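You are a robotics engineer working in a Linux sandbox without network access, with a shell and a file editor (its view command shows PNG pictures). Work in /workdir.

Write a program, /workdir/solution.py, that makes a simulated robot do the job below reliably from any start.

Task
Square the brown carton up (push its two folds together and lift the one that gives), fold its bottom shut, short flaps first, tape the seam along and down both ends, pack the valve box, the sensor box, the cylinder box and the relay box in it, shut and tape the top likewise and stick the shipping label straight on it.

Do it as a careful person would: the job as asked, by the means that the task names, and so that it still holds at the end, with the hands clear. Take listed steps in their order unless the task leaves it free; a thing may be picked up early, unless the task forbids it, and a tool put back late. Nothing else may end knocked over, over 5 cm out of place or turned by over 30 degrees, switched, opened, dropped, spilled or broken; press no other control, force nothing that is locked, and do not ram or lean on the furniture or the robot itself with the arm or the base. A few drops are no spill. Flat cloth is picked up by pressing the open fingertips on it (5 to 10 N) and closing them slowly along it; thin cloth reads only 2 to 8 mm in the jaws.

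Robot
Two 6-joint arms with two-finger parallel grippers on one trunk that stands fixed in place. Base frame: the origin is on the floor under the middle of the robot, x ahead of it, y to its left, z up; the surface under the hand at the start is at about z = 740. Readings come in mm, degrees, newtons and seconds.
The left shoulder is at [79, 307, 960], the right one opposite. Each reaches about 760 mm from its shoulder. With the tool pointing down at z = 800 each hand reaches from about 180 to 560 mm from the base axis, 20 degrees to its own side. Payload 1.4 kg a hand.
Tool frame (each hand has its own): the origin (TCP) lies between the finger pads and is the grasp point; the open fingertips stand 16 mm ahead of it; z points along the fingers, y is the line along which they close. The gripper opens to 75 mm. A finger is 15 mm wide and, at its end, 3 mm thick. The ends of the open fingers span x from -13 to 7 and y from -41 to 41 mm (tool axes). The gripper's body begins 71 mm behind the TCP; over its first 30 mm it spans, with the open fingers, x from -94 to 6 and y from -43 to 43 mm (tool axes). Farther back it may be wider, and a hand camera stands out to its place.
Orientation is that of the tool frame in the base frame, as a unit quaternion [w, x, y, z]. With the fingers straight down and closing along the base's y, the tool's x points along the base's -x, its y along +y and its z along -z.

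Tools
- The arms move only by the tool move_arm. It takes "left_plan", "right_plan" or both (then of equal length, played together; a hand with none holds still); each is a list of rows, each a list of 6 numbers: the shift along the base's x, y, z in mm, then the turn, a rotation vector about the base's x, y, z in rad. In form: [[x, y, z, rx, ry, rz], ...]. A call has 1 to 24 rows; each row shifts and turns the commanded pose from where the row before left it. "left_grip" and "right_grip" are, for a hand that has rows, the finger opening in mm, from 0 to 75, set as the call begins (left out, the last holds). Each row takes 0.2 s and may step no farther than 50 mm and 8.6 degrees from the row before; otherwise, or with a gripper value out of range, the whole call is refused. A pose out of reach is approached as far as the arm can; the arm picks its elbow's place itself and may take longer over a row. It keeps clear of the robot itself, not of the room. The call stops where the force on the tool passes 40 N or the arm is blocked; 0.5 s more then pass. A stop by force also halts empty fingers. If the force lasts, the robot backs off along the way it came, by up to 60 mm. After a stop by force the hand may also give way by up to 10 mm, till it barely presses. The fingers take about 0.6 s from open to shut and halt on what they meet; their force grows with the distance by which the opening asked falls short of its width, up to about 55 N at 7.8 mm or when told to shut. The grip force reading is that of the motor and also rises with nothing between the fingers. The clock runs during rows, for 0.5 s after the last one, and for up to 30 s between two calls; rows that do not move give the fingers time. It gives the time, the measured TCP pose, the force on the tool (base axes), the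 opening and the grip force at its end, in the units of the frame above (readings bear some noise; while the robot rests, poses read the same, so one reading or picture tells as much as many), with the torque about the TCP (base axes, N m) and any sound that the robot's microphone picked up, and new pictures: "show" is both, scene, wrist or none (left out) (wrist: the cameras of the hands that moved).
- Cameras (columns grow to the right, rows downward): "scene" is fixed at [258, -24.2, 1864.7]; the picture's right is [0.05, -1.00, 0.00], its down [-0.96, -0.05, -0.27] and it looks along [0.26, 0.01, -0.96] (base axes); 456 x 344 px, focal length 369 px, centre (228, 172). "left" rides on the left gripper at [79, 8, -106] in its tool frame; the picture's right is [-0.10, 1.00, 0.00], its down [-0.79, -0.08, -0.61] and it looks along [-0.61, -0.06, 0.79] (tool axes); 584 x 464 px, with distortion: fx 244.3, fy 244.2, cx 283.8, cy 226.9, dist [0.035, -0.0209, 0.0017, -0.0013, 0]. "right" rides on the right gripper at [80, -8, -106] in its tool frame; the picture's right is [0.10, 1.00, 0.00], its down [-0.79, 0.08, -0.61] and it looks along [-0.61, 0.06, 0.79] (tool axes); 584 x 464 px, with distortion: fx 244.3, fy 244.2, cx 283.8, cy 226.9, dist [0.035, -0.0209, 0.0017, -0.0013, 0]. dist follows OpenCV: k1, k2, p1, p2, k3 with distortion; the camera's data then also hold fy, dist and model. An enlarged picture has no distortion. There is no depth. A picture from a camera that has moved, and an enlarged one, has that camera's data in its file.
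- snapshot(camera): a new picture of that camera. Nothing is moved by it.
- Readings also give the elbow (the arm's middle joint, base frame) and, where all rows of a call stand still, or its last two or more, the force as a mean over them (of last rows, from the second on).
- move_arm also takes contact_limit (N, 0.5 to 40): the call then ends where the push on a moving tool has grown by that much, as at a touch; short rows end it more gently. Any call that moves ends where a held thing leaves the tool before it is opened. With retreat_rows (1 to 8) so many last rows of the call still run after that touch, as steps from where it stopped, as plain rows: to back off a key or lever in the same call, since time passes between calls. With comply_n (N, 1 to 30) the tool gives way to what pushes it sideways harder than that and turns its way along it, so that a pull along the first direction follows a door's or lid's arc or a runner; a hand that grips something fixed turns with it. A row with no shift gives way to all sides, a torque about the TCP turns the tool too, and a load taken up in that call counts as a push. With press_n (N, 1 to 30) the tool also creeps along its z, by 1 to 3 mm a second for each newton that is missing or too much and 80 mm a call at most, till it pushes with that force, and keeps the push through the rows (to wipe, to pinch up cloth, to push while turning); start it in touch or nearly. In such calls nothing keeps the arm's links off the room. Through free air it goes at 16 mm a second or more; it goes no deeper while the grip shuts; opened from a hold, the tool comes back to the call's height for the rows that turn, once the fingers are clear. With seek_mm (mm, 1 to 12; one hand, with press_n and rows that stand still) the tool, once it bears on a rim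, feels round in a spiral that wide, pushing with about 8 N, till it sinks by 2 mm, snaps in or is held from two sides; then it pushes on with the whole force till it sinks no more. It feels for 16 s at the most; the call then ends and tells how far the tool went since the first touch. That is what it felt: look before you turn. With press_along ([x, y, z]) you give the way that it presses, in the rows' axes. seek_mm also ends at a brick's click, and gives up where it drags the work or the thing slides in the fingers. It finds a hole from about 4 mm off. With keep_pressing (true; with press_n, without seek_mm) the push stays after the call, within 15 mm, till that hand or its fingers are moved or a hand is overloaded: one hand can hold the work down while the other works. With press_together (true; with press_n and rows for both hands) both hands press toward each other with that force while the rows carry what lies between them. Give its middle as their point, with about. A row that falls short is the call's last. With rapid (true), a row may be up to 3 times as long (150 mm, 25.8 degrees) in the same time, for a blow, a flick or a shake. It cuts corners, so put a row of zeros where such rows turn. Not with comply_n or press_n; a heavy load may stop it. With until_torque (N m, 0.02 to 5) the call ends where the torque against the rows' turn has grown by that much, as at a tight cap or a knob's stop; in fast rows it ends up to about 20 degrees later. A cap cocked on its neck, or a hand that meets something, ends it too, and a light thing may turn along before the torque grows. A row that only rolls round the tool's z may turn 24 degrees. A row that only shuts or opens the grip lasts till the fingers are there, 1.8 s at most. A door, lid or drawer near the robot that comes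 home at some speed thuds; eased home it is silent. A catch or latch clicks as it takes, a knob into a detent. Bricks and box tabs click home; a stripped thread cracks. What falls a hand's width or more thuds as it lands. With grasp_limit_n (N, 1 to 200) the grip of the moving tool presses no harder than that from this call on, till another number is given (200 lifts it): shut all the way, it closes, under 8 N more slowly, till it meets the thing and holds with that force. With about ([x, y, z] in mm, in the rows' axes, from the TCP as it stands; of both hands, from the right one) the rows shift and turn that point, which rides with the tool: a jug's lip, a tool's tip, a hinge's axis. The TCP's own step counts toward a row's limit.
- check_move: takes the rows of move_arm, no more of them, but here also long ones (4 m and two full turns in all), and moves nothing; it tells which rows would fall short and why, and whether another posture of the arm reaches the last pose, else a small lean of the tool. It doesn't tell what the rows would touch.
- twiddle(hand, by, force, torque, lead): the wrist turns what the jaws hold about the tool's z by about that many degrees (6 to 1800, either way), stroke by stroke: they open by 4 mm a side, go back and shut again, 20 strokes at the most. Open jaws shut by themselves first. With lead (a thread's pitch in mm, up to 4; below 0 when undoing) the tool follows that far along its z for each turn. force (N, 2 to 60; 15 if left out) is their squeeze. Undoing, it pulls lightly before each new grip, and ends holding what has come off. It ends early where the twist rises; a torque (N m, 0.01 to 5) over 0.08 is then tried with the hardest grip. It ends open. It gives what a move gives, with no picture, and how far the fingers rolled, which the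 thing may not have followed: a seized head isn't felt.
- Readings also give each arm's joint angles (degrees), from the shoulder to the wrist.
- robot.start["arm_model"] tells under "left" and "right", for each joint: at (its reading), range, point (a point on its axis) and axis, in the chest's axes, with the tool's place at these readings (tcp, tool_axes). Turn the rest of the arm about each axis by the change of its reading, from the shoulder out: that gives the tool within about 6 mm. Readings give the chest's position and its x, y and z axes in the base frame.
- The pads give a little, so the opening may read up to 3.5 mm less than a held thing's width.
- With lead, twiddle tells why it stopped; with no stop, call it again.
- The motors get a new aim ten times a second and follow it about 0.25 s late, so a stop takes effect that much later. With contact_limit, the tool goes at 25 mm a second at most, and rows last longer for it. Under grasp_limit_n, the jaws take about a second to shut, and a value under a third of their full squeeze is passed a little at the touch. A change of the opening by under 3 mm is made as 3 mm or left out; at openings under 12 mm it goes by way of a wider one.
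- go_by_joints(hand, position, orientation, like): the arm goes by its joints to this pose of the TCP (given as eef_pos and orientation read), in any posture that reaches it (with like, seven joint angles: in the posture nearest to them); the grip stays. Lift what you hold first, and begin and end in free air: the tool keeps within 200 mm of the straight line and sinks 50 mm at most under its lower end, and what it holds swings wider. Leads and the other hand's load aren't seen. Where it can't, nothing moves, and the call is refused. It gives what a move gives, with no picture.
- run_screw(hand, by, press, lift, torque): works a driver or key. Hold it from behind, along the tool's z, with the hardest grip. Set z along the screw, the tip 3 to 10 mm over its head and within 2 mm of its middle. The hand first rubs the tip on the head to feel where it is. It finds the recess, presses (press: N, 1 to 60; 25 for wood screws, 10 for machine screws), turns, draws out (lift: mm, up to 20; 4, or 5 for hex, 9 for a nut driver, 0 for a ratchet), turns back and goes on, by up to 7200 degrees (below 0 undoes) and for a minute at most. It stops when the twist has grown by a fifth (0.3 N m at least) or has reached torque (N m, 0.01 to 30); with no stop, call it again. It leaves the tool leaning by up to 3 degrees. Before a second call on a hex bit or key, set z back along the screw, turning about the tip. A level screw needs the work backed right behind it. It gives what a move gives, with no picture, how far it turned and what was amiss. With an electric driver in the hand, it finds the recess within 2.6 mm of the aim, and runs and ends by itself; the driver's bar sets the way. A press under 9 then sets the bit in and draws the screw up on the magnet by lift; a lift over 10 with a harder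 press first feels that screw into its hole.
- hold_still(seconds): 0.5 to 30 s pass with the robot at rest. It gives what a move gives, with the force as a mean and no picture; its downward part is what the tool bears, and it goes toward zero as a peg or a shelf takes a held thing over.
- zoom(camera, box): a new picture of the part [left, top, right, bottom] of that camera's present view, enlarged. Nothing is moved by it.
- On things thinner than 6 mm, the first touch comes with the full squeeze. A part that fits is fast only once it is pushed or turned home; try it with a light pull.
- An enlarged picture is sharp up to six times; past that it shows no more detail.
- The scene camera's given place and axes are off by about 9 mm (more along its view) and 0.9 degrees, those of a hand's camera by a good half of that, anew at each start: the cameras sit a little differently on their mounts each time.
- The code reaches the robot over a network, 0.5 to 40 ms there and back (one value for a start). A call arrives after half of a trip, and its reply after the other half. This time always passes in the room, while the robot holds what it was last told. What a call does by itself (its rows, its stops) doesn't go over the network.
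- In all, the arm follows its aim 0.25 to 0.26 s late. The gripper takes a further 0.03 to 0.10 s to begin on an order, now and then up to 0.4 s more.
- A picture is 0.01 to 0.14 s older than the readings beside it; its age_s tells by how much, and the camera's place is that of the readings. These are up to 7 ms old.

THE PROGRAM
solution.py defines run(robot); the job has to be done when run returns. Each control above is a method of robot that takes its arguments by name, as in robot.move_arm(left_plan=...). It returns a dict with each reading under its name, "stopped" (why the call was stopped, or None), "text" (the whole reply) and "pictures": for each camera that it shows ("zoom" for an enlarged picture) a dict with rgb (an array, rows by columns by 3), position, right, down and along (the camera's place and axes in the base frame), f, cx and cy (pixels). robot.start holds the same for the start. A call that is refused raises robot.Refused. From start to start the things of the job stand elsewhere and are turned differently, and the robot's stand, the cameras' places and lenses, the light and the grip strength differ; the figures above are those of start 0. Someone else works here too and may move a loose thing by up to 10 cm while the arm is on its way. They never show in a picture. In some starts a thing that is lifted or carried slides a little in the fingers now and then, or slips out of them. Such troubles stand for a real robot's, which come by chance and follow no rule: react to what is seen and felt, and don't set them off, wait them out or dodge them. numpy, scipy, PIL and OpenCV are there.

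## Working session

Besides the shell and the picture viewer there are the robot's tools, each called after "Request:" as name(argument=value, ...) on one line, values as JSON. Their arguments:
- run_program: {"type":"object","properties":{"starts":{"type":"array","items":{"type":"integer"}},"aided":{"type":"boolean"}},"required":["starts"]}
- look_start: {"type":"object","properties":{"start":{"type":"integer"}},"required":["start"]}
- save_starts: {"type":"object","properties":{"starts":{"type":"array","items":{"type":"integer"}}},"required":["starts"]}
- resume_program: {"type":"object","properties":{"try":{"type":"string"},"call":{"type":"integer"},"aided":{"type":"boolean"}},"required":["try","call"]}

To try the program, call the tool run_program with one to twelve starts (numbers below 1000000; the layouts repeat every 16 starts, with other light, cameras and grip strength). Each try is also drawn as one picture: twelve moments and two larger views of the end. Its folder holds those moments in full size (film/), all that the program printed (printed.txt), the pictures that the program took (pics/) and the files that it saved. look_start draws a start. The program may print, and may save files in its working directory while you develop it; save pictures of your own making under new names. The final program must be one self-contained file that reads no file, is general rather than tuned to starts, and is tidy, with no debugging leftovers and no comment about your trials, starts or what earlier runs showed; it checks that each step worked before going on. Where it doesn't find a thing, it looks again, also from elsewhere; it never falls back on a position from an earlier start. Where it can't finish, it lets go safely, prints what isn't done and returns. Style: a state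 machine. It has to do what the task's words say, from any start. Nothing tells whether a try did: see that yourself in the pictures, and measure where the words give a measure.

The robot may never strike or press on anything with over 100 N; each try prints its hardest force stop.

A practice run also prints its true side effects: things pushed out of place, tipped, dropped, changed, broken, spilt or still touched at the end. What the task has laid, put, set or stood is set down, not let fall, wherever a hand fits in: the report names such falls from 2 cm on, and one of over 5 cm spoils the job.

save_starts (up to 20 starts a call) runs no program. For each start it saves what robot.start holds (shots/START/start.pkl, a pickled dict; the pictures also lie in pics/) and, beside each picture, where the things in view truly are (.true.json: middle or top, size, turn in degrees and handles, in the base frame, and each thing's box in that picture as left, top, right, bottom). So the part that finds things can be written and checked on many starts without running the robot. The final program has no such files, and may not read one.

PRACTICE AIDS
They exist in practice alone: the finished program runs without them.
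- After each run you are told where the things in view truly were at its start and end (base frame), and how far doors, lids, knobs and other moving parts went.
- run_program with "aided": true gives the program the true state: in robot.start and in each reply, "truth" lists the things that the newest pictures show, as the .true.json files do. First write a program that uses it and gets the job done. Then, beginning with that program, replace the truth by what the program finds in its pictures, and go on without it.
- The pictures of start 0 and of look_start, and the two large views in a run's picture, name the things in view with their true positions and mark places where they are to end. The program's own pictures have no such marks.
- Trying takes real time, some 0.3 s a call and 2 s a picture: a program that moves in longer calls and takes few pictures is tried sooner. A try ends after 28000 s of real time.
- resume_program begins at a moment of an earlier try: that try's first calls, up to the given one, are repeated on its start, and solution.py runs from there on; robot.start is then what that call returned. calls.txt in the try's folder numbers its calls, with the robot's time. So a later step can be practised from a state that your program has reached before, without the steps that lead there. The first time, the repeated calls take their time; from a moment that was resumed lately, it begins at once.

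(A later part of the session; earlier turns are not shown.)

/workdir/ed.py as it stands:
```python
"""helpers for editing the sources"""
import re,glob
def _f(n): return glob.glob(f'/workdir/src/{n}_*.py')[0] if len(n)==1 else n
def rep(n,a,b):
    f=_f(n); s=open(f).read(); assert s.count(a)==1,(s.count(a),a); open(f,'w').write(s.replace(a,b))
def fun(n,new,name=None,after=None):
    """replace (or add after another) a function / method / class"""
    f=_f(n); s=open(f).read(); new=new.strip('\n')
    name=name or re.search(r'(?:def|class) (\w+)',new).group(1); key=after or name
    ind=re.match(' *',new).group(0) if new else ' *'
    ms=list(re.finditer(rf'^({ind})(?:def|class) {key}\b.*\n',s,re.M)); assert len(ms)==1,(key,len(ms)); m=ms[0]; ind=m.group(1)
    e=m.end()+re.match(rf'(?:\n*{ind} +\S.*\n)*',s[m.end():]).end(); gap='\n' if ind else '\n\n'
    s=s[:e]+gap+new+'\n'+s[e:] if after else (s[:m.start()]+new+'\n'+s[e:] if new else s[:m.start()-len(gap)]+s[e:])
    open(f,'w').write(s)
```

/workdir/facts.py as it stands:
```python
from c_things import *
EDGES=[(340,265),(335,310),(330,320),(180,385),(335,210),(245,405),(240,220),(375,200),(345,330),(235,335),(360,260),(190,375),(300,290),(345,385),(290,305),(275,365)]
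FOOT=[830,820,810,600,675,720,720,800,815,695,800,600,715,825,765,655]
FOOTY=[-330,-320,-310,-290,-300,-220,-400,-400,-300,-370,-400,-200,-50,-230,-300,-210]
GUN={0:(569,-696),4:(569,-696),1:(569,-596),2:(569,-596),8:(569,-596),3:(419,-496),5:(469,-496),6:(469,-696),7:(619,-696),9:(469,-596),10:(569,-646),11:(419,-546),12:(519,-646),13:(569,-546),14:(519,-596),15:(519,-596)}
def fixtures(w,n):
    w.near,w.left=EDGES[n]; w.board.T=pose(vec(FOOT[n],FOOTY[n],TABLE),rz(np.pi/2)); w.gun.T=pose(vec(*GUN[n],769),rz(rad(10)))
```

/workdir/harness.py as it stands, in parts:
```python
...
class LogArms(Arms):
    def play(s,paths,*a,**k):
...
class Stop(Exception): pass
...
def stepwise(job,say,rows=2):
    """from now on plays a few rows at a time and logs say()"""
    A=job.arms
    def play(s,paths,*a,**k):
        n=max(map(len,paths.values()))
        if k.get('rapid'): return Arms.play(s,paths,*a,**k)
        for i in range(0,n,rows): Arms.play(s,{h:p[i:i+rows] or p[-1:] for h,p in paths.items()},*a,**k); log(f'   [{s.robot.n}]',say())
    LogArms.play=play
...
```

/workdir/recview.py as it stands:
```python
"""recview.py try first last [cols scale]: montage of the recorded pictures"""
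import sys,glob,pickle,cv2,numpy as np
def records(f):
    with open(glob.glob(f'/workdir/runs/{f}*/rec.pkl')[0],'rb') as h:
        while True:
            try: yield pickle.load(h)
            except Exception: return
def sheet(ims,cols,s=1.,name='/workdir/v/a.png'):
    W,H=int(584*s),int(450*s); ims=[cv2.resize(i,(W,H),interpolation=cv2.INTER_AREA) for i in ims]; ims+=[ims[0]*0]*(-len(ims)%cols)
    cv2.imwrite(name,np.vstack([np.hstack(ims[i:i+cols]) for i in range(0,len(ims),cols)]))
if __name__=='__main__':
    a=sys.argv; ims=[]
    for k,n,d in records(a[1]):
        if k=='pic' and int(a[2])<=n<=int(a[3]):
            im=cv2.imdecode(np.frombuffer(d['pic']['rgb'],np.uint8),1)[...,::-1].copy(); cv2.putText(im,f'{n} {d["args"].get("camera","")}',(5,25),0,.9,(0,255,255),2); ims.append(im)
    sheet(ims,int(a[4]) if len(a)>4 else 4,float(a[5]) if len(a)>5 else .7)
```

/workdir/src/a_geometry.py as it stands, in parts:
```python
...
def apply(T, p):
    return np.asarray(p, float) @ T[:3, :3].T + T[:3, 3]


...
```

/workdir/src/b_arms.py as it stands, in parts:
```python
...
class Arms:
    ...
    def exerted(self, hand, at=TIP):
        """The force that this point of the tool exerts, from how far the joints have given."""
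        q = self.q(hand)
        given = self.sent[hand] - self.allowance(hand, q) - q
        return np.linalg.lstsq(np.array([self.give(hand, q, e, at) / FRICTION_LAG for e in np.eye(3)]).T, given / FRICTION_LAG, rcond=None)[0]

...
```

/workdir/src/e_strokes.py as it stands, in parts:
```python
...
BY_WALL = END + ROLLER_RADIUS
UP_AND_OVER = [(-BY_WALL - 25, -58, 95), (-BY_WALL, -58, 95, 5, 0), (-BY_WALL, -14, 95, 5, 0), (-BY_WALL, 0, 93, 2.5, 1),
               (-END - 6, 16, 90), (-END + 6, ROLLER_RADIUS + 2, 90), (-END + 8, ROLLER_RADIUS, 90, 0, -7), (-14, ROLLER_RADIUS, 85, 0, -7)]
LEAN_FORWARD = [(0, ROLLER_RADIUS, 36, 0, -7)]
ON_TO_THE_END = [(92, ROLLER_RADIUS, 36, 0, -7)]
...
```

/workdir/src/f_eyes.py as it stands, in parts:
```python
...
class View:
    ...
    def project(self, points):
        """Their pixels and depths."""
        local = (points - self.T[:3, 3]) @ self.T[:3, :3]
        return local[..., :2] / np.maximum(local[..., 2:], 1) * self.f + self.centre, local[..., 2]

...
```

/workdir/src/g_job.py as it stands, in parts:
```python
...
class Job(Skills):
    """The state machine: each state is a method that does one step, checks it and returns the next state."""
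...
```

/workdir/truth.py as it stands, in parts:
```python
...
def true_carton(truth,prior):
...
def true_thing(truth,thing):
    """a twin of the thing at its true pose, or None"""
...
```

```bash
cd /workdir; ./lg 064_start5 | tail -22 | cut -c1-220; ./lg 063_start3 | grep "roller" | cut -c1-140
```

```text
 [113] tape t221 L lag[8 -7 12] F[1 -1 -5] g60.3 | (443,-152,866) y135 roll-180 sq87 lb98 rb96 fb66 bb66
 [114] tape t223 L lag[13 -10 8] F[2 -2 -18] g29.8 | (442,-151,866) y135 roll-180 sq87 lb98 rb96 fb90 bb90
 [117] tape t235 R lag[0 -1 -2] F[0 0 0] g21.8 roller goal[-151 0 -58] true[-150 -5 -55] 
 [121] look lr cpu0.3 carton (442,-156,866) y134 roll180 sq87 lb90 rb92 fb92 bb90 err [0 -5.2 -0.2] [0 0 -0.4] 418/434; tape gun (590,-308,999) y113 err [-0.7 -6.8 -1.2] [0.1 0.3 0] 145/186;
 [122] r2 t237 R lag[1 0 1] F[0 0 -1] g21.8 roller goal[-151 0 -58] true[-151 0 -59] 
 [123] goal[-134 0 -58] F[3.3 0 0] read[-123 4 -63] true[-128 4 -64] ex[3 -1.5 -2.3] q[-12 20 90 12 36 -18] 
 [125] goal[-126 0 -49] F[5 0 0] read[-120 5 -54] true[-129 6 -56] ex[4.9 -2.3 -2.5] q[-12 18 90 13 37 -18] 
 [127] !move_arm: heard: rip
 [127] goal[-126 0 -32] F[5 0 0] read[-120 5 -37] true[-126 5 -39] ex[4.8 -1.9 -1.3] q[-11 18 86 17 37 -18] heard: rip
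 [129] goal[-126 0 -14] F[5 0 0] read[-119 5 -21] true[-127 7 -22] ex[4.8 -1.4 -0.8] q[-11 18 82 21 37 -18] 
 [131] goal[-126 0 0] F[2.5 0 1] read[-123 0 -1] true[-128 1 -4] ex[2.3 -0.4 0.2] q[-10 16 81 22 38 -20] 
 [133] goal[-122 0 11] F[0.8 0 0.3] read[-115 -2 10] true[-117 -2 10] ex[0.4 0.6 0] q[-9 13 82 22 39 -20] 
 [135] goal[-113 0 15] F[0 0 0] read[-118 -2 14] true[-121 -2 8] ex[0.2 -0.4 -1.7] q[-8 11 84 21 41 -21] 
 [137] goal[-106 0 13] F[0 0 -3.5] read[-121 3 8] true[-123 4 4] ex[0.9 -0.6 -3.2] q[-7 10 86 21 44 -21] 
 [139] goal[-98 0 12] F[0 0 -7] read[-122 23 -23] true[-127 24 -28] ex[2.1 -1.2 -3.2] q[-7 10 90 21 47 -23] 
 [141] goal[-84 0 12] F[0 0 -7] read[-122 23 -21] true[-127 24 -25] ex[2.9 -1.2 -2.3] q[-5 7 93 19 50 -24] 
 [143] goal[-70 0 12] F[0 0 -7] read[-120 24 -19] true[-127 24 -23] ex[3.8 -1.1 -2.1] q[-4 4 96 17 53 -25] 
 [145] goal[-56 0 12] F[0 0 -7] read[-119 24 -15] true[-126 25 -19] ex[4.6 -1.3 -2.6] q[-2 1 100 15 56 -25] 
 [147] goal[-42 0 12] F[0 0 -7] read[-117 25 -12] true[-127 25 -15] ex[5.5 -1.2 -2.3] q[0 -2 102 14 59 -26] 
 [149] goal[-28 0 12] F[0 0 -7] read[-114 26 -10] true[-127 26 -13] ex[6.6 -1 -1.6] q[2 -5 105 13 63 -26] 
 [151] goal[-14 0 12] F[0 0 -7] read[-110 28 -7] true[-127 28 -9] ex[7.6 -0.9 -1.3] q[5 -7 107 12 66 -27] 
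== [152] end t252 wall48 pics20
 [83] take t169 R lag[-1 1 0] F[-1 0 2] g21.8 roller goal[-304 138 -105] true[-307 132 -109] | (437,-151,866) y135 roll-180 sq88 lb103 rb96 
 [91] tape t187 R lag[2 -1 1] F[1 0 0] g21.8 roller goal[-151 0 -58] true[-146 4 -61] 
 [96] tape t189 R lag[3 -1 0] F[1 0 -1] g21.8 roller goal[-151 0 -58] true[-144 2 -59] 
 [98] tape t196 R lag[-5 7 2] F[1 1 -8] g21.8 roller goal[-14 0 12] true[-19 1 12] 
 [101] tape t205 R lag[-1 -2 2] F[-2 0 -6] g21.8 roller goal[0 0 12] true[1 -3 13] 
 [105] tape t208 R lag[-2 3 -1] F[-1 0 -7] g21.8 roller goal[92 0 13] true[88 -2 12] | (435,-150,866) y135 roll-180 sq87 lb103 rb96 fb91 bb9
 [111] tape t219 R lag[1 7 0] F[4 -2 1] g21.8 roller goal[126 0 -66] true[125 -3 -69] | (435,-151,866) y135 roll-180 sq87 lb103 rb96 fb91 bb
 [112] tape t222 R lag[2 0 4] F[-1 0 1] g21.8 roller goal[171 0 -50] true[178 -2 -60] | (436,-150,866) y136 roll-180 sq87 lb103 rb96 fb91 bb
 [115] tape t228 R lag[1 -2 1] F[0 0 0] g21.8 roller goal[196 0 45] true[202 -6 38] 
 [118] set_down t243 R lag[2 0 0] F[0 0 1] g21.8 roller goal[-326 147 -105] true[-324 152 -113] | (436,-151,866) y136 roll-180 sq87 lb103 rb
 [119] set_down t245 R lag[0 0 -4] F[0 0 -6] g21.8 roller goal[-326 147 -152] true[-328 151 -149] | (435,-151,866) y136 roll-180 sq87 lb102 
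```

```bash
cd /workdir; cat src/d_room.py
```

```text
from c_things import *
# ---------------------------------------------------------------- keeping clear of things

# The hand as balls (x, y, z, radius) in the tool frame.
FINGER = np.array([[2, 1, 12, 4], [-7, 1, 12, 4], [0, 1, -5, 6], [-20, 1, -5, 6], [-3, 4, -26, 9], [-38, 4, -28, 9]]
                  + [[x, 7, -56, 14] for x in (-8, -45, -80)], float)
PALM = np.array([[x, y, -80, 15] for x in (-8, -44, -80) for y in (-29, 29)]
                + [[-44, 0, -105, 30], [-44, 0, -135, 30], [-44, 0, -166, 33],
                   [12, 0, -124, 8], [32, 0, -124, 8], [54, 0, -124, 8], [86, 0, -121, 19]], float)
FOREARM = np.array([[245, 0, 60, 42], [195, 0, 60, 42], [145, 0, 60, 38], [95, 0, 60, 42]]
                   + [[x, y, z, 48] for x, z in ((40, 45), (0, 0)) for y in (-18, 18)], float)
SWEEP = vec(450, 450, 400, 250, 180, 120)  # mm that the hand moves per rad of each joint


def arm_balls(hand, q, opening):
    """The arm as balls; those of the fingers come first."""
    elbow, wrist, knuckle, T = chain(hand, q)
    finger = FINGER + vec(0, opening / 2, 0, 0)
    balls = np.vstack([finger, finger * vec(1, -1, 1, 1), PALM])
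    balls[:, :3] = apply(T, balls[:, :3])
    forearm = pose(elbow, rz(-SIDE[hand] * q[0]) @ ry(q[1] + q[2] - np.pi / 2))
    motor = knuckle + 68 * cross(knuckle - wrist, forearm[:3, 1]) / WRIST
    upper_arm = [[*(elbow + t * (BASE[hand] - elbow)), 40] for t in (0.3, 0.6, 0.9)]
    return np.vstack([balls, [*motor, 38], moved_balls(forearm, FOREARM), upper_arm])


def moved_balls(T, balls):
    return np.column_stack([apply(T, balls[:, :3]), balls[:, 3]])


def ball_gap(a, b):
    return (norm(a[:, None, :3] - b[None, :, :3], axis=2) - a[:, None, 3] - b[None, :, 3]).min()


def block_gaps(poses, halves, balls):
    """The distance of each ball (columns) from each block (rows)."""
    d = np.abs((balls[None, :, :3] - poses[:, None, :3, 3]) @ poses[:, :3, :3]) - halves[:, None]
    return norm(np.maximum(d, 0), axis=2) + np.minimum(d.max(2), 0) - balls[:, 3]


class Room:
    """Blocks (name, pose, half sizes) to keep clear of; the fingers may touch those named in touch."""

    def __init__(self, blocks, touch=(), ignore=()):
        self.names, poses, halves = zip(*(b for b in blocks if not b[0].startswith(ignore)))
        self.poses, self.halves = np.array(poses), np.array(halves)
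        self.touched = [k for k, name in enumerate(self.names) if name.startswith(touch)]

    def arrays(self):
        return self.poses, self.halves

    def gap(self, balls):
        gaps = block_gaps(self.poses, self.halves, balls)
        gaps[self.touched, :2 * len(FINGER)] = np.inf
        return gaps.min()


class Stroke(NamedTuple):
    """Something for the hands to do: make turns any of the (cost, ...) options into their ways in the work frame.

    load is what the hand carries, as balls in the tool frame; rest holds the balls of the other arm if that is at work too.
    """
    what: str
    frame: np.ndarray
    options: list
    make: Callable
    grip: dict
    touch: tuple = ()
    ignore: tuple = ()
    load: np.ndarray = np.zeros((0, 4))
    rest: tuple = ()

    def ways(self, option=()):
        return {hand: placed(self.frame, way) for hand, way in self.make(*option).items()}

    def balls(self, hand, q):
        balls = arm_balls(hand, q, self.grip.get(hand, 45))
        return np.vstack([balls, moved_balls(fk(hand, q), self.load)]) if len(self.load) else balls

    def swept(self, option=()):
        return np.vstack([self.balls(hand, ik(hand, goal.pose)[0]) for hand, way in self.ways(option).items() for goal in way])


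class Mover:
    """Chooses and drives paths that are in reach and clear of the room and of the other arm."""

    def __init__(self, arms, world):
        self.arms, self.world = arms, world
        self.shapes = {thing.name: thing.balls() for thing in world.things}
        self.dice = np.random.default_rng(0)

    def balls(self, hand, q=None, opening=None):
        q = self.arms.q(hand) if q is None else q
        balls = arm_balls(hand, q, self.arms.opening(hand) if opening is None else opening)
        load = self.world.held(hand)
        return np.vstack([balls, moved_balls(fk(hand, q) @ load.grasp, self.shapes[load.name])]) if load else balls

    def room(self, stroke, ignore=()):
        return Room(self.world.blocks(), stroke.touch, stroke.ignore + ignore)

    def slack(self, stroke, option, room, enough=-np.inf):
        """The least room (mm) for the arms in a stroke; a degree short of a joint's limit counts as 2 mm."""
        ways = stroke.ways(option)
        least, joints = np.inf, {h: [] for h in ways}
        for hand, way in ways.items():
            for goal in way:
                q, margin = ik(hand, goal.pose)
                joints[hand].append(q)
                least = min(least, 2 * deg(margin) - (30 if margin < 0 else 0))
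                if least < enough:
                    return least
        for k in range(max(map(len, ways.values()))):
            both = [stroke.balls(h, qs[min(k, len(qs) - 1)]) for h, qs in joints.items()]
            least = min(least, *map(room.gap, both))
            if len(both) + len(stroke.rest) == 2:
                least = min(least, ball_gap(*both, *stroke.rest) - 10)
            if least < enough:
                break
        return least

    def best(self, stroke, need=0.0, plenty=20.0, ignore=()):
        """The stroke's option that leaves the most room less its cost; None if none leaves enough."""
        room = self.room(stroke, ignore)
        top, chosen = -np.inf, None
        for cost, *option in sorted(stroke.options, key=lambda o: o[0]):
            if plenty - cost <= top:
                break
            slack = self.slack(stroke, option, room, max(top + cost, need))
            if slack >= need and min(slack, plenty) - cost > top:
                top, chosen = min(slack, plenty) - cost, option
        return chosen

    def can(self, stroke, need=5.0, ignore=()):
        return self.best(stroke, need, need, ignore=ignore) is not None

    def choose(self, stroke):
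        for need in (5, -4):
            if (chosen := self.best(stroke, need)) is not None:
                return chosen
        raise Trouble(f"no clear way to {stroke.what}")

    def low_parts(self, stroke, ignore):
        """Blocks round those parts of the arms that come near the table in a stroke."""
        balls = stroke.swept(self.best(stroke, -np.inf, ignore=ignore))
        return [("arm", pose(ball[:3]), np.full(3, ball[3] + 8)) for ball in balls if ball[2] - ball[3] < TABLE + 50]

    def route(self, goals, room, openings):
        """Joint waypoints (hands by joints) that take these hands to their goals together, or None."""
        hands = list(goals)
        rest = [self.balls(h) for h in SIDE if h not in goals]
        first = np.array([ik(h, self.arms.aim(h))[0] for h in hands])
        last = np.array([ik(h, goals[h])[0] for h in hands])

        def room_at(qs):
            both = [self.balls(h, q, openings[h]) for h, q in zip(hands, qs)]
            return np.array([*map(room.gap, both), ball_gap(*both, *rest) - 10]), np.array([b[0, :3] for b in both])

        ends = [room_at(first), room_at(last)]

        def clear(a, b):
            for t in self.dice.permutation(fractions(np.abs((b - a) * SWEEP).sum(1).max() / 25 + 1)):
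                gaps, tips = room_at(a + t * (b - a))
                wanted = 25.0
                for end_gaps, end_tips in ends:
                    away = norm(tips - end_tips, axis=1)
                    wanted = np.minimum(wanted, end_gaps - 3 + 0.15 * np.r_[away, away.min()])
                if (gaps < wanted).any():
                    return False
            return True

        def near(qs, spread):
            found = []
            for hand, q in zip(hands, qs):
                T = fk(hand, q)
                shift = self.dice.normal(0, spread / 2, 3) + self.dice.uniform(0, spread) * UP - self.dice.uniform(0, spread) * T[:3, 2]
                found.append(ik(hand, shifted(T, shift))[0] + self.dice.normal(0, spread / 500, 6) * vec(0, 0, 0, 1, 1, 1))
            return np.clip(found, Q_LOW + vec(0.1, 0.1, 0.5, 0.1, 0.15, 0.1), Q_HIGH - 0.15)

        if clear(first, last):
            return [first, last]
        for spread in (50, 100, 160, 240, 320)[:5 if rest else 2]:
            ways = [[first, near(first + t * (last - first), spread), last] for t in self.dice.uniform(0, 1, 25)]
            ways += [[first, near(first, spread), near(last, spread), last] for _ in range(45 if rest else 10)]
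            for way in sorted(ways, key=lambda w: norm(np.diff(w, axis=0) * SWEEP, axis=2).sum()):
                if all(clear(a, b) for a, b in zip(way, way[1:])):
                    return way
        return None

    def travel(self, goals, grip=None, ignore=()):
        """Takes the hands through free air to their goals: together if that is clear, else in turn."""
        grip = grip or {}
        goals = {h: T for h, T in goals.items() if h in grip or span(T, self.arms.aim(h), 1, 1) > 1}
        if not goals:
            return
        require(all(ik(h, T)[1] > -0.02 for h, T in goals.items()), "a hand's goal is out of reach")
        room = Room(self.world.blocks(), ignore=ignore)
        openings = {h: max(self.arms.opening(h), grip.get(h, 0)) for h in goals}
        for hands in dict.fromkeys([tuple(goals), *((h,) for h in goals)]):
            way = self.route({h: goals[h] for h in hands}, room, openings)
            if way is not None:
                self.drive(hands, way, {h: grip[h] for h in hands if h in grip})
                if len(hands) < len(goals):
                    self.travel({h: T for h, T in goals.items() if h not in hands}, grip, ignore)
                return
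        raise Trouble("no clear route for the arm")

    def drive(self, hands, way, grip):
        loaded = any(map(self.world.held, hands))
        pace = (40, 7.5) if loaded else (60, 15)
        paths = {h: [] for h in hands}
        for a, b in zip(way, way[1:]):
            marks = [[fk(h, q) for h, q in zip(hands, a + t * (b - a))] for t in np.linspace(0, 1, 5)]
            steps = sum(max(span(A, B, *pace) for A, B in zip(u, v)) for u, v in zip(marks, marks[1:]))
            for t in fractions(steps + 0.7):
                for h, q in zip(hands, a + (t - 0.1 * np.sin(2 * np.pi * t)) * (b - a)):
                    paths[h].append(fk(h, q))
        self.arms.play(paths, grip, rapid=not loaded)
```

```bash
cd /workdir; cat > /tmp/e.py <<'E'
from ed import *
rep('e','''UP_AND_OVER = [(-BY_WALL - 25, -58, 95), (-BY_WALL, -58, 95, 5, 0), (-BY_WALL, -14, 95, 5, 0), (-BY_WALL, 0, 93, 2.5, 1),
               (-END - 6, 16, 90), (-END + 6, ROLLER_RADIUS + 2, 90), (-END + 8, ROLLER_RADIUS, 90, 0, -7), (-14, ROLLER_RADIUS, 85, 0, -7)]
''','''UP_AND_OVER = [(-BY_WALL - 25, -58, 95), (-BY_WALL, -58, 95, 5, 0), (-BY_WALL, -14, 95, 5, 0), (-BY_WALL, 2, 93, 2.5, 1),
               (-END - 6, 26, 90), (-END + 20, 26, 90), (-END + 20, ROLLER_RADIUS, 90, 0.5, -2), (-END + 22, ROLLER_RADIUS, 90, 0.5, -7), (-14, ROLLER_RADIUS, 85, 0, -7)]
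''')
E
PYTHONPATH=. python /tmp/e.py
cat > solution.py <<'E'
import sys; sys.path.insert(0,'/workdir')
from harness import *
def run(robot):
    def first(job):
        A=job.arms; w=job.world
        def say():
            R=A.robot
            if not w.gun.hand: return ''
            R.snapshot(camera='scene')
            c=true_carton(R.truth,w.carton)
            if not c or 'red tape gun' not in R.truth: return '?'
            g=w.gun.at(A.now('right')@w.gun.grasp); L=inv(c.lid()); B=inv(w.carton.lid())
            return f'goal{apply(B@A.aim("right")@w.gun.grasp,ROLLER).round()} F{(B[:3,:3]@A.goal["right"].force).round(1)} read{apply(B@g.T,ROLLER).round()} true{apply(L@true_thing(R.truth,g).T,ROLLER).round()} ex{(B[:3,:3]@A.exerted("right",apply(w.gun.grasp,ROLLER))).round(1)} {A.heard}'
        roll=Job.roll
        def r2(s,m,mm=12):
            if m==UP_AND_OVER[1:]:
                p=LogArms.play; stepwise(job,say,2); out=roll(s,m,mm); LogArms.play=p; A.heard='rip'; return out
            return roll(s,m,mm)
        Job.roll=r2
    def then(job):
        c=job.carton; E=job.eyes
        for s in (-END,END):
            u,v=E.overview.project(apply(c.lid(),vec(s,0,-10)))[0]; job.arms.robot.zoom(camera='scene',box=[int(u-32),int(v-24),int(u+32),int(v+24)])
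    play(robot,resume=('063_start5',108),first=first,until='turn_over',then=then,mishaps=1)
E
```

```text
(no output)
```

Request:
resume_program(try="063_start5", call=108, aided=true)

```text
start 5: the program ran to its end; ended at 304 s after 73 calls; force stops 0; side effects: none; picture: runs/065_start5/film.png
truly, at the start (base frame, mm): brown carton middle [420.0, -105.0, 742.0], turned -90.0 degrees; valve box middle [462.0, 112.0, 758.0], turned 30.0 degrees; brown carton inside top [375.0, -105.0, 818.0], turned -90.0 degrees; sensor box middle [295.0, 196.0, 754.0], turned 174.0 degrees; cylinder box middle [303.0, 260.0, 756.0], turned 0.0 degrees; relay box middle [389.0, 335.0, 757.0], turned -121.0 degrees; shipping label middle [565.0, 110.0, 815.0], turned -90.0 degrees; brown carton left bottom flap middle [335.0, -70.0, 748.0], turned to 0.0 degrees (shut 90.0, open 0.0); brown carton front bottom flap middle [331.0, -105.0, 742.0], turned to 0.0 degrees (shut 90.0, open 0.0); brown carton left wall middle [420.0, -70.0, 748.0], turned to 2.0 degrees (shut 90.0, open 0.0); brown carton back bottom flap middle [331.0, -255.0, 751.0], turned to 0.0 degrees (shut 90.0, open 0.0); brown carton left top flap middle [505.0, -70.0, 748.0], turned to 0.0 degrees (shut 90.0, open 0.0); brown carton front top flap middle [509.0, -105.0, 742.0], turned to 0.0 degrees (shut 90.0, open 0.0); brown carton back wall middle [420.0, -255.0, 751.0], turned to 178.0 degrees (shut 90.0, open 0.0); label feeder middle [596.0, 110.0, 777.0], turned -90.0 degrees; brown carton back top flap middle [509.0, -255.0, 751.0], turned to 0.0 degrees (shut 90.0, open 0.0)
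truly, at the end (base frame, mm): brown carton middle [385.0, -204.0, 866.0], turned -45.0 degrees; valve box middle [396.0, 172.0, 758.0], turned 88.0 degrees; brown carton inside top [440.0, -150.0, 911.0], turned -45.0 degrees; sensor box middle [295.0, 196.0, 754.0], turned 174.0 degrees; cylinder box middle [303.0, 260.0, 756.0], turned 0.0 degrees; relay box middle [389.0, 335.0, 757.0], turned -121.0 degrees; shipping label middle [565.0, 110.0, 815.0], turned -90.0 degrees; red tape gun middle [469.0, -498.0, 769.0], turned 28.0 degrees
truly, parts that move: brown carton left bottom flap turns from 90 (shut) to 0 (open) degrees: 0 at the start, 0 to 98.4 on the way, 98.4 at the end; brown carton front bottom flap turns from 90 (shut) to 0 (open) degrees: 0 at the start, 0 to 90.5 on the way, 90.5 at the end; brown carton left wall turns from 90 (shut) to 0 (open) degrees: 2 at the start, 2 to 87.4 on the way, 87.4 at the end; brown carton back bottom flap turns from 90 (shut) to 0 (open) degrees: 0 at the start, 0 to 90.5 on the way, 90.4 at the end; brown carton left top flap turns from 90 (shut) to 0 (open) degrees: 0 at the start, 0 to 1.1 on the way, 1 at the end; brown carton front top flap turns from 90 (shut) to 0 (open) degrees: 0 at the start, 0 to 1.7 on the way, 1.7 at the end; brown carton back wall turns from 90 (shut) to 0 (open) degrees: 178 at the start, 92.6 to 178 on the way, 92.6 at the end; brown carton back top flap turns from 90 (shut) to 0 (open) degrees: 0 at the start, 0 to 1.4 on the way, 1.2 at the end
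```

```bash
cd /workdir; ./lg 065_start5 130 | cut -c1-150; python recview.py 065_start5 179 190 3 0.9
```

```text
 [131] goal[-126 0 -3] F[3.3 0 0.7] read[-123 1 -8] true[-126 2 -9] ex[3.1 0.1 1] 
 [133] goal[-124 0 8] F[1.9 0 0.8] read[-117 -2 10] true[-119 -2 9] ex[1.3 0.6 1] 
 [135] goal[-121 0 20] F[0.6 0 0.2] read[-111 0 18] true[-113 1 17] ex[0 -0.3 -0.8] 
 [137] goal[-111 0 26] F[0 0 0] read[-110 0 25] true[-110 0 24] ex[-0.1 -0.3 -0.7] 
 [139] goal[-93 0 26] F[0 0 0] read[-93 3 23] true[-94 3 23] ex[0 -0.9 -0.6] 
 [141] !move_arm: heard: rip
 [141] goal[-93 0 12] F[0.5 0 -2] read[-87 2 12] true[-89 3 11] ex[0.1 -0.5 -2.2] heard: rip
 [143] goal[-84 0 12] F[0.5 0 -7] read[-83 4 11] true[-83 3 12] ex[0.5 -1.1 -8.3] 
 [145] goal[-70 0 12] F[0.4 0 -7] read[-73 2 10] true[-76 2 12] ex[0.6 -1.1 -8.6] 
 [147] !move_arm: heard: rip
 [147] goal[-56 0 12] F[0.3 0 -7] read[-61 2 10] true[-64 1 12] ex[0.6 -0.4 -7.4] heard: rip
 [149] !move_arm: heard: rip
 [149] goal[-42 0 12] F[0.2 0 -7] read[-49 2 10] true[-52 2 12] ex[0.6 -0.3 -7.1] heard: rip
 [151] goal[-28 0 12] F[0.1 0 -7] read[-39 0 10] true[-42 0 12] ex[0.7 -0.6 -7.5] 
 [153] !move_arm: heard: rip
 [153] goal[-14 0 12] F[0 0 -7] read[-24 3 10] true[-26 3 12] ex[0.6 -1.2 -8] heard: rip
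 [155] tape t255 L lag[0 1 2] F[-1 1 1] g30.2 | (443,-151,866) y134 roll-180 sq87 lb98 rb96 fb90 bb90
 [156] tape t257 L lag[0 1 0] F[0 0 -1] g30.2 
 [157] !move_arm: heard: rip
 [157] r2 t261 R lag[1 1 5] F[-1 0 -6] g21.8 roller goal[0 0 13] true[-2 0 13] 
 [160] look r cpu0.3 carton (444,-156,867) y134 roll180 sq88 lb91 rb92 fb90 bb90 err [1.5 -5.4 0.5] [0 -0.1 -0.6] 210/214; tape gun (385,-95,1053) y-4
 [161] !move_arm: heard: rip, rip
 [161] r2 t265 R lag[0 6 0] F[0 0 -7] g21.8 roller goal[92 0 12] true[86 1 12] | (443,-151,866) y135 roll-180 sq87 lb98 rb96 fb90 bb90
 [162] approach t267 L lag[-2 1 -1] F[1 -1 0] g30.2 
 [165] look l cpu0.3 carton (444,-157,867) y135 roll180 sq87 lb91 rb91 fb89 bb87 err [1.2 -5.9 0.8] [0 -0.2 0] 408/427; tape gun (323,-31,1053) y-48 e
 [166] tape t270 L lag[0 -1 2] F[0 0 -17] g29.8 | (442,-151,866) y135 roll180 sq87 lb98 rb96 fb90 bb90
 [167] !move_arm: heard: rip, rip
 [167] r2 t275 R lag[2 8 2] F[4 -2 1] g21.8 roller goal[126 0 -66] true[126 1 -71] | (442,-152,866) y135 roll-180 sq87 lb98 rb96 fb90 bb90
 [168] r2 t278 R lag[2 4 4] F[0 0 0] g21.8 roller goal[171 0 -50] true[171 2 -57] 
 [169] tape t280 L lag[1 0 1] F[-1 1 0] g30.2 
 [170] tape t283 L lag[0 2 1] F[0 1 -1] g30.2 
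 [171] !move_arm: heard: snap
 [171] r2 t284 R lag[2 -2 2] F[1 0 -1] g21.8 roller goal[196 0 45] true[201 -1 40] 
== [171] check_tape t284 wall79 pics25
 [174] set_down t297 R lag[1 1 0] F[0 0 1] g21.8 roller goal[-348 102 -105] true[-353 106 -107] | (442,-152,866) y135 roll-180 sq87 lb91 rb96 fb90 bb9
 [175] set_down t298 R lag[1 1 -3] F[0 0 -5] g21.8 roller goal[-348 102 -152] true[-350 104 -149] 
 [176] let_go t299 R lag[1 -2 0] F[0 0 1] g41.8 
 [177] set_down t301 R lag[-2 -1 2] F[-1 0 1] g41.8 
 [178] park t303 R lag[-1 1 0] F[0 0 -1] g41.8 | ?
 search carton 0.78 (444,-154,867) y135 roll180 sq87 lb91 rb91 fb89 bb87
 [179] look cpu0.6 carton (443,-157,867) y134 roll180 sq87 lb91 rb90 fb89 bb87 err ? 329/330;
== [179] turn_over t303 wall94 pics26
== [181] end t303 wall95 pics28
```

View /workdir/v/a.png

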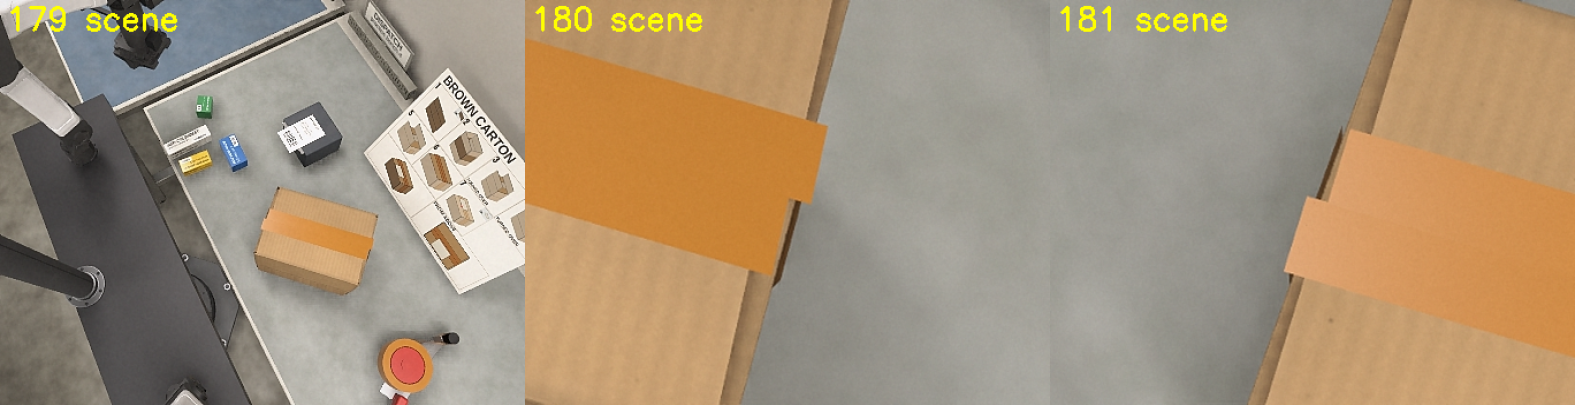

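```bash
cd /workdir; ./lg 063_start4 0 14 | cut -c1-250; python recview.py 063_start4 0 14 3 0.8
```

```text
== [0] survey t0 wall0 pics0
 [1] park t2 L lag[1 -1 0] F[0 0 1] g74.9 R lag[3 0 4] F[1 0 3] g74.9 | (484,-386,746) y80 roll90 sq2 
 search carton 0.69 (468,-394,746) y80 roll90 sq2 
 search feeder 0.59 (564,-66,777) y-18
 search valve box 0.71 (636,104,758) y170
 search sensor box 0.68 (432,-118,754) y170
 search cylinder box 0.93 (420,32,756) y40
 search relay box 0.74 (408,152,757) y120
 [2] look cpu2.7 carton (476,-390,746) y79 roll90 sq2 err [-7.2 -3.7 -0.2] [0.3 0.1 -0.8] 624/624; feeder (563,-50,778) y-14 err ? 210/232; valve box (636,117,758) y169 err [-1.1 -8.4 -0.1] [0 0 -1.6] 77/77; sensor box (432,-108,754) y175 err [-2.2 -
 search board 0.80 (680,-311,740) y88
 search tape gun 0.34 None
 [3] look cpu0.4 tape gun ? MISSING 0/0;
 [4] find t8 R lag[-1 1 0] F[0 0 0] g74.9 | (483,-386,746) y80 roll90 sq2 
 search tape gun 0.34 None
 [7] look r cpu0.7 tape gun ? MISSING 0/0;
 [8] find t11 L lag[-1 -1 1] F[0 0 1] g74.9 R lag[-1 -1 1] F[0 0 -1] g74.9 | (484,-386,746) y80 roll90 sq2 
 search tape gun 0.34 None
 [11] look l cpu0.6 tape gun ? MISSING 0/0;
 [12] find t15 L lag[1 1 0] F[0 0 -2] g74.9 R lag[2 1 2] F[0 0 1] g74.9 | (483,-386,746) y80 roll90 sq2 
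 search tape gun 0.34 None
```

View /workdir/v/a.png

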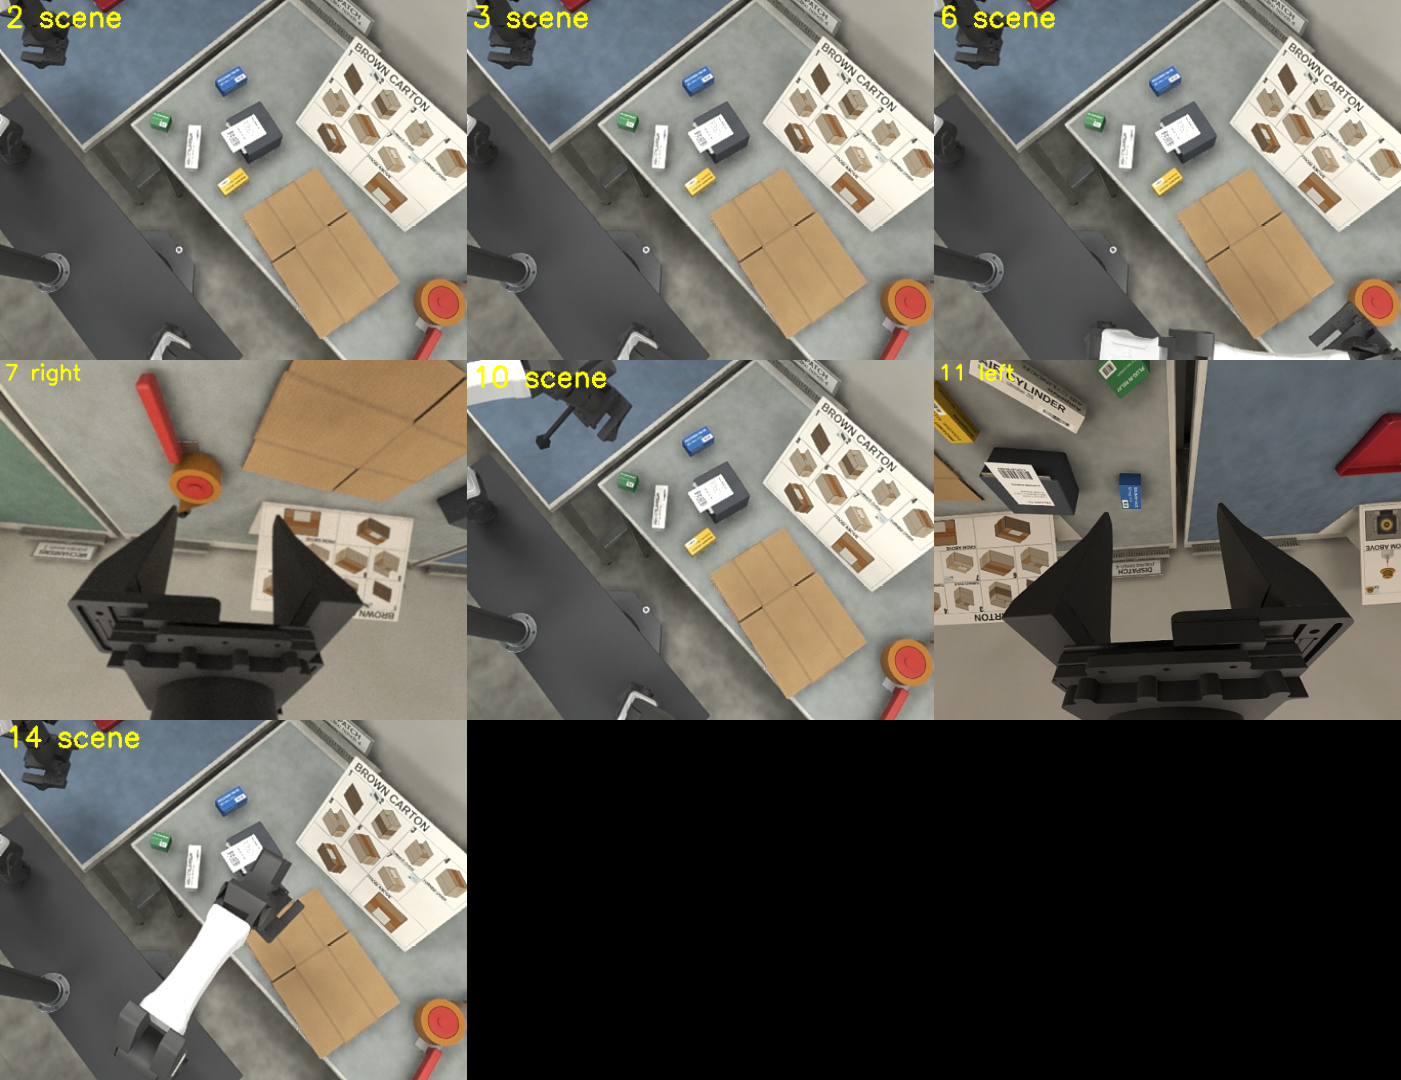

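```bash
cd /workdir; sed -n '1,202p;243,280p' src/c_things.py
```

```text
from b_arms import *
# ---------------------------------------------------------------- the things

HALF_LENGTH, HALF_WIDTH, HALF_HEIGHT, BOARD, FLAP = 110.0, 75.0, 52.4, 3.4, 76.2
HINGE = {"left": 47.2, "right": 47.2, "front": 50.6, "back": 50.6}
TOP, BOTTOM = 1, -1
FLAPS = list(itertools.product(HINGE, (TOP, BOTTOM)))
BOXES = {"valve box": ("blue", 85, 45, 36), "sensor box": ("yellow", 80, 36, 28),
         "cylinder box": ("white", 125, 34, 32), "relay box": ("green", 50, 40, 34)}
ROLLER, ROLLER_RADIUS = vec(141, -50, 0), 12.5
LABEL = vec(52, 32, 0.2)
CHEST = ("chest", pose(vec(0, 0, 680)), vec(155, 450, 200))
MAST = ("mast", pose(vec(-45, 0, 1200)), vec(45, 45, 320))


class Part(NamedTuple):
    """A block, or a drum round its z."""
    name: str
    colour: str
    pose: np.ndarray
    half: np.ndarray
    drum: bool = False


class Thing:
    """What is known of a thing: its pose, the angles of its moving parts and, in a hand, its pose in the tool frame."""
    name, balance, height = "", ZERO, 0.0
    range_x, grain, turns = (180, 820), 8.0, range(-180, 180, 8)  # where and how finely it is searched for
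    stands_out_to, hollow = np.inf, 0.0

    def __init__(self):
        self.T, self.angles = None, np.zeros(0)
        self.hand, self.grasp = None, None

    @property
    def p(self):
        return self.T[:3, 3]

    @property
    def yaw(self):
        return heading(self.T[:3, 0])

    def at(self, T):
        twin = copy.copy(self)
        twin.T, twin.angles = T, self.angles.copy()
        return twin

    def become(self, twin):
        vars(self).update(vars(twin))

    def bent(self, changes):
        twin = self.at(self.T)
        twin.angles += changes
        return twin

    def play(self):
        """How far its angles may be from what is believed."""
        return self.angles

    def shapes(self):
        """How it may look by now, each led by a cost."""
        return [(0, self)]

    def at_rest(self):
        """Its pose, set level on the table; of one not yet found, across the middle of the table."""
        xy, yaw = ((450, -100), np.pi / 2) if self.T is None else (self.p[:2], self.yaw)
        return pose(vec(*xy, TABLE + self.height), rz(yaw))

    def parts(self):
        raise NotImplementedError

    def blocks(self):
        return [(f"{self.name} {part.name}", self.T @ part.pose, part.half) for part in self.parts()]

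    def balls(self):
        """Its shape in its own frame, as balls (x, y, z, radius)."""
        found = []
        for part in self.parts():
            radius = max(part.half.min(), 12)
            rows = [np.linspace(-1, 1, len(fractions(h / radius - 0.2))) * max(h - radius, 0) for h in part.half]
            found += [[*p, 1.15 * radius] for p in apply(part.pose, list(itertools.product(*rows)))]
        return np.array(found)


class Carton(Thing):
    """x runs to the left wall, y to the back wall, z to the top; the angles are the walls' and then the flaps'."""
    name, grain, turns, hollow = "carton", 12.0, range(-90, 90, 5), 55.0

    def __init__(self):
        super().__init__()
        self.angles, self.pushed = rad([2.0] + [0.0] * len(FLAPS)), False

    @property
    def squareness(self):
        return deg(self.angles[0])

    @property
    def quarters(self):
        """How it is rolled: 0 upright, 1 on its front wall, 2 bottom up, 3 on its back wall."""
        return round(np.arctan2(self.T[2, 1], self.T[2, 2]) / (np.pi / 2)) % 4

    def flap(self, wall, end):
        return deg(self.angles[1 + FLAPS.index((wall, end))])

    def set_flaps(self, walls, end, degrees):
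        self.angles[[1 + FLAPS.index((wall, end)) for wall in walls]] = rad(degrees)

    def parts(self):
        c, s = np.cos(self.angles[0]), np.sin(self.angles[0])
        walls = {"left": (HALF_LENGTH * AHEAD, vec(s, c, 0), HALF_WIDTH), "right": (-HALF_LENGTH * AHEAD, vec(-s, -c, 0), HALF_WIDTH),
                 "front": (HALF_WIDTH * vec(c, -s, 0), -LEFTWARD, HALF_LENGTH), "back": (HALF_WIDTH * vec(-c, s, 0), LEFTWARD, HALF_LENGTH)}
        parts = []
        for wall, (middle, out, half) in walls.items():
            plate = pose(middle + out * BOARD / 2, np.column_stack([cross(UP, out), UP, out]))
            parts.append(Part(f"{wall} wall", "brown", plate, vec(half, HINGE[wall], BOARD / 2)))
            for end in (TOP, BOTTOM):
                R = rx(-end * rad(self.flap(wall, end)))
                swung = pose(end * (HINGE[wall] * LEFTWARD + FLAP / 2 * R[:, 1]), R)
                parts.append(Part(f"{wall} flap {end}", "brown", plate @ swung, vec(half - 3, FLAP / 2, BOARD / 2)))
        return parts

    def bent(self, changes):
        twin = self.opened(self.squareness + deg(changes[0]))
        twin.angles[1:] += changes[1:]
        return twin

    def play(self):
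        if self.squareness < 4:
            return rad([0.2] + [0.5] * len(FLAPS))
        shut = max(self.flap("front", end) for end in (TOP, BOTTOM)) > 80
        return rad([2 if shut else 10] + [3 if abs(self.flap(*flap)) < 20 else 7 for flap in FLAPS])

    def shapes(self):
        if self.quarters == 1:
            return [(0, self.opened(degrees)) for degrees in (2, 14, 30, 45, 60, 75, 90) if self.pushed or degrees == 2]
        return [(0, self), (0.05, self.at(self.resting(self.p, self.yaw, self.quarters - 1)))]

    def at_rest(self):
        T = super().at_rest()
        return self.resting(T[:3, 3], heading(T[:3, 0]), 1 if self.T is None else self.quarters)

    def resting(self, xy, yaw, quarters, lift=0.0):
        """Its pose there, so rolled, with its lowest edge that far over the table."""
        roll = quarters * np.pi / 2
        depth = max(HALF_HEIGHT * np.cos(roll), -(HINGE["front"] + FLAP) * np.cos(roll))
        depth += (HALF_WIDTH * np.sin(self.angles[0]) + BOARD) * abs(np.sin(roll))
        return pose(vec(xy[0], xy[1], TABLE + depth + lift), rz(yaw) @ rx(roll))

    def flight(self, spot, roll=1):
        """Its poses from here to the spot, rolling on by that many quarters."""
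        swing = wrap(heading(spot[:3, 0]) - self.yaw)
        steps = [(t, 14 * roll) for t in np.linspace(0, 1, 7)] + [(1, -4)]
        return [self.resting(self.p + t * (spot[:3, 3] - self.p), self.yaw + t * swing, self.quarters + t * roll, lift) for t, lift in steps]

    def opened(self, degrees):
        """The carton on the same front wall, with its short walls raised so far."""
        def front(angle):
            return HALF_WIDTH * vec(np.cos(angle), -np.sin(angle), 0)
        twin = self.at(self.T @ pose(front(self.angles[0]) - front(rad(degrees))))
        twin.angles[0] = rad(degrees)
        return twin

    def lid(self):
        """The work frame in the middle of its upper end."""
        return pose(self.p + HALF_HEIGHT * UP, rz(self.yaw))

    def fold(self):
        """The work frame on the table under its left fold, while it lies on its front wall."""
        p = self.p + (HALF_LENGTH + HALF_WIDTH * np.cos(self.angles[0])) * self.T[:3, 0]
        return pose(vec(p[0], p[1], TABLE), rz(self.yaw))


class Box(Thing):
    """Once it is packed, stowed is its pose in the frame of the carton's lid."""
    squeeze, weight, grain, turns = 25, 0.9, 6.0, range(-90, 90, 10)

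    def __init__(self, name):
        super().__init__()
        self.name, self.colour, self.half = name, BOXES[name][0], vec(*BOXES[name][1:]) / 2
        self.stowed = None

    @property
    def width(self):
        return 2 * self.half[1]

    @property
    def height(self):
        return self.half[2]

    def parts(self):
        if self.colour == "white":
            return [Part("top", "white", pose(self.half * UP), vec(*self.half[:2], 0.2)), Part("sides", "", pose(), self.half)]
        return [Part("", self.colour, pose(), self.half)]

    def hold(self, x):
        return vec(x, 0, max(self.half[2] - 7, 25 - self.half[2]))

    def holds(self):
        """Where the TCP may take it, the best first."""
        return [self.hold(x) for x in (0, -20, 20) if abs(x) < self.half[0] - 15]


    def parts(self):
        return [Part("", "white", self.lean @ pose(vec(0, 0, 200)), vec(212, 0.5, 200))]

    def blocks(self):
        return [("board", self.T @ self.lean @ pose(vec(0, -50, 200)), vec(225, 50, 200))]


class Label(Thing):
    """x runs away from its free end."""
    name, weight, width, height = "label", 0.0, 0.0, 2 * HALF_HEIGHT

    def parts(self):
        return [Part("", "white", pose(), LABEL)]


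class World:
    """The things and the table's near and left edges."""

    def __init__(self):
        self.carton, self.gun, self.feeder, self.label, self.board = Carton(), Gun(), Feeder(), Label(), Board()
        self.boxes = [Box(name) for name in BOXES]
        self.things = [self.carton, self.gun, self.feeder, self.label, *self.boxes]
        self.near, self.left = 0.0, 0.0

    def known(self):
        return [thing for thing in self.things if thing.T is not None]

    def held(self, hand):
        return next((thing for thing in self.things if thing.hand == hand), None)

    def blocks(self):
        blocks = [("table", pose(vec(700, 0, TABLE - 100)), vec(520, 1500, 100)), CHEST, MAST]
        return blocks + [block for thing in [self.board, *self.things] if thing.T is not None and not thing.hand for block in thing.blocks()]
```

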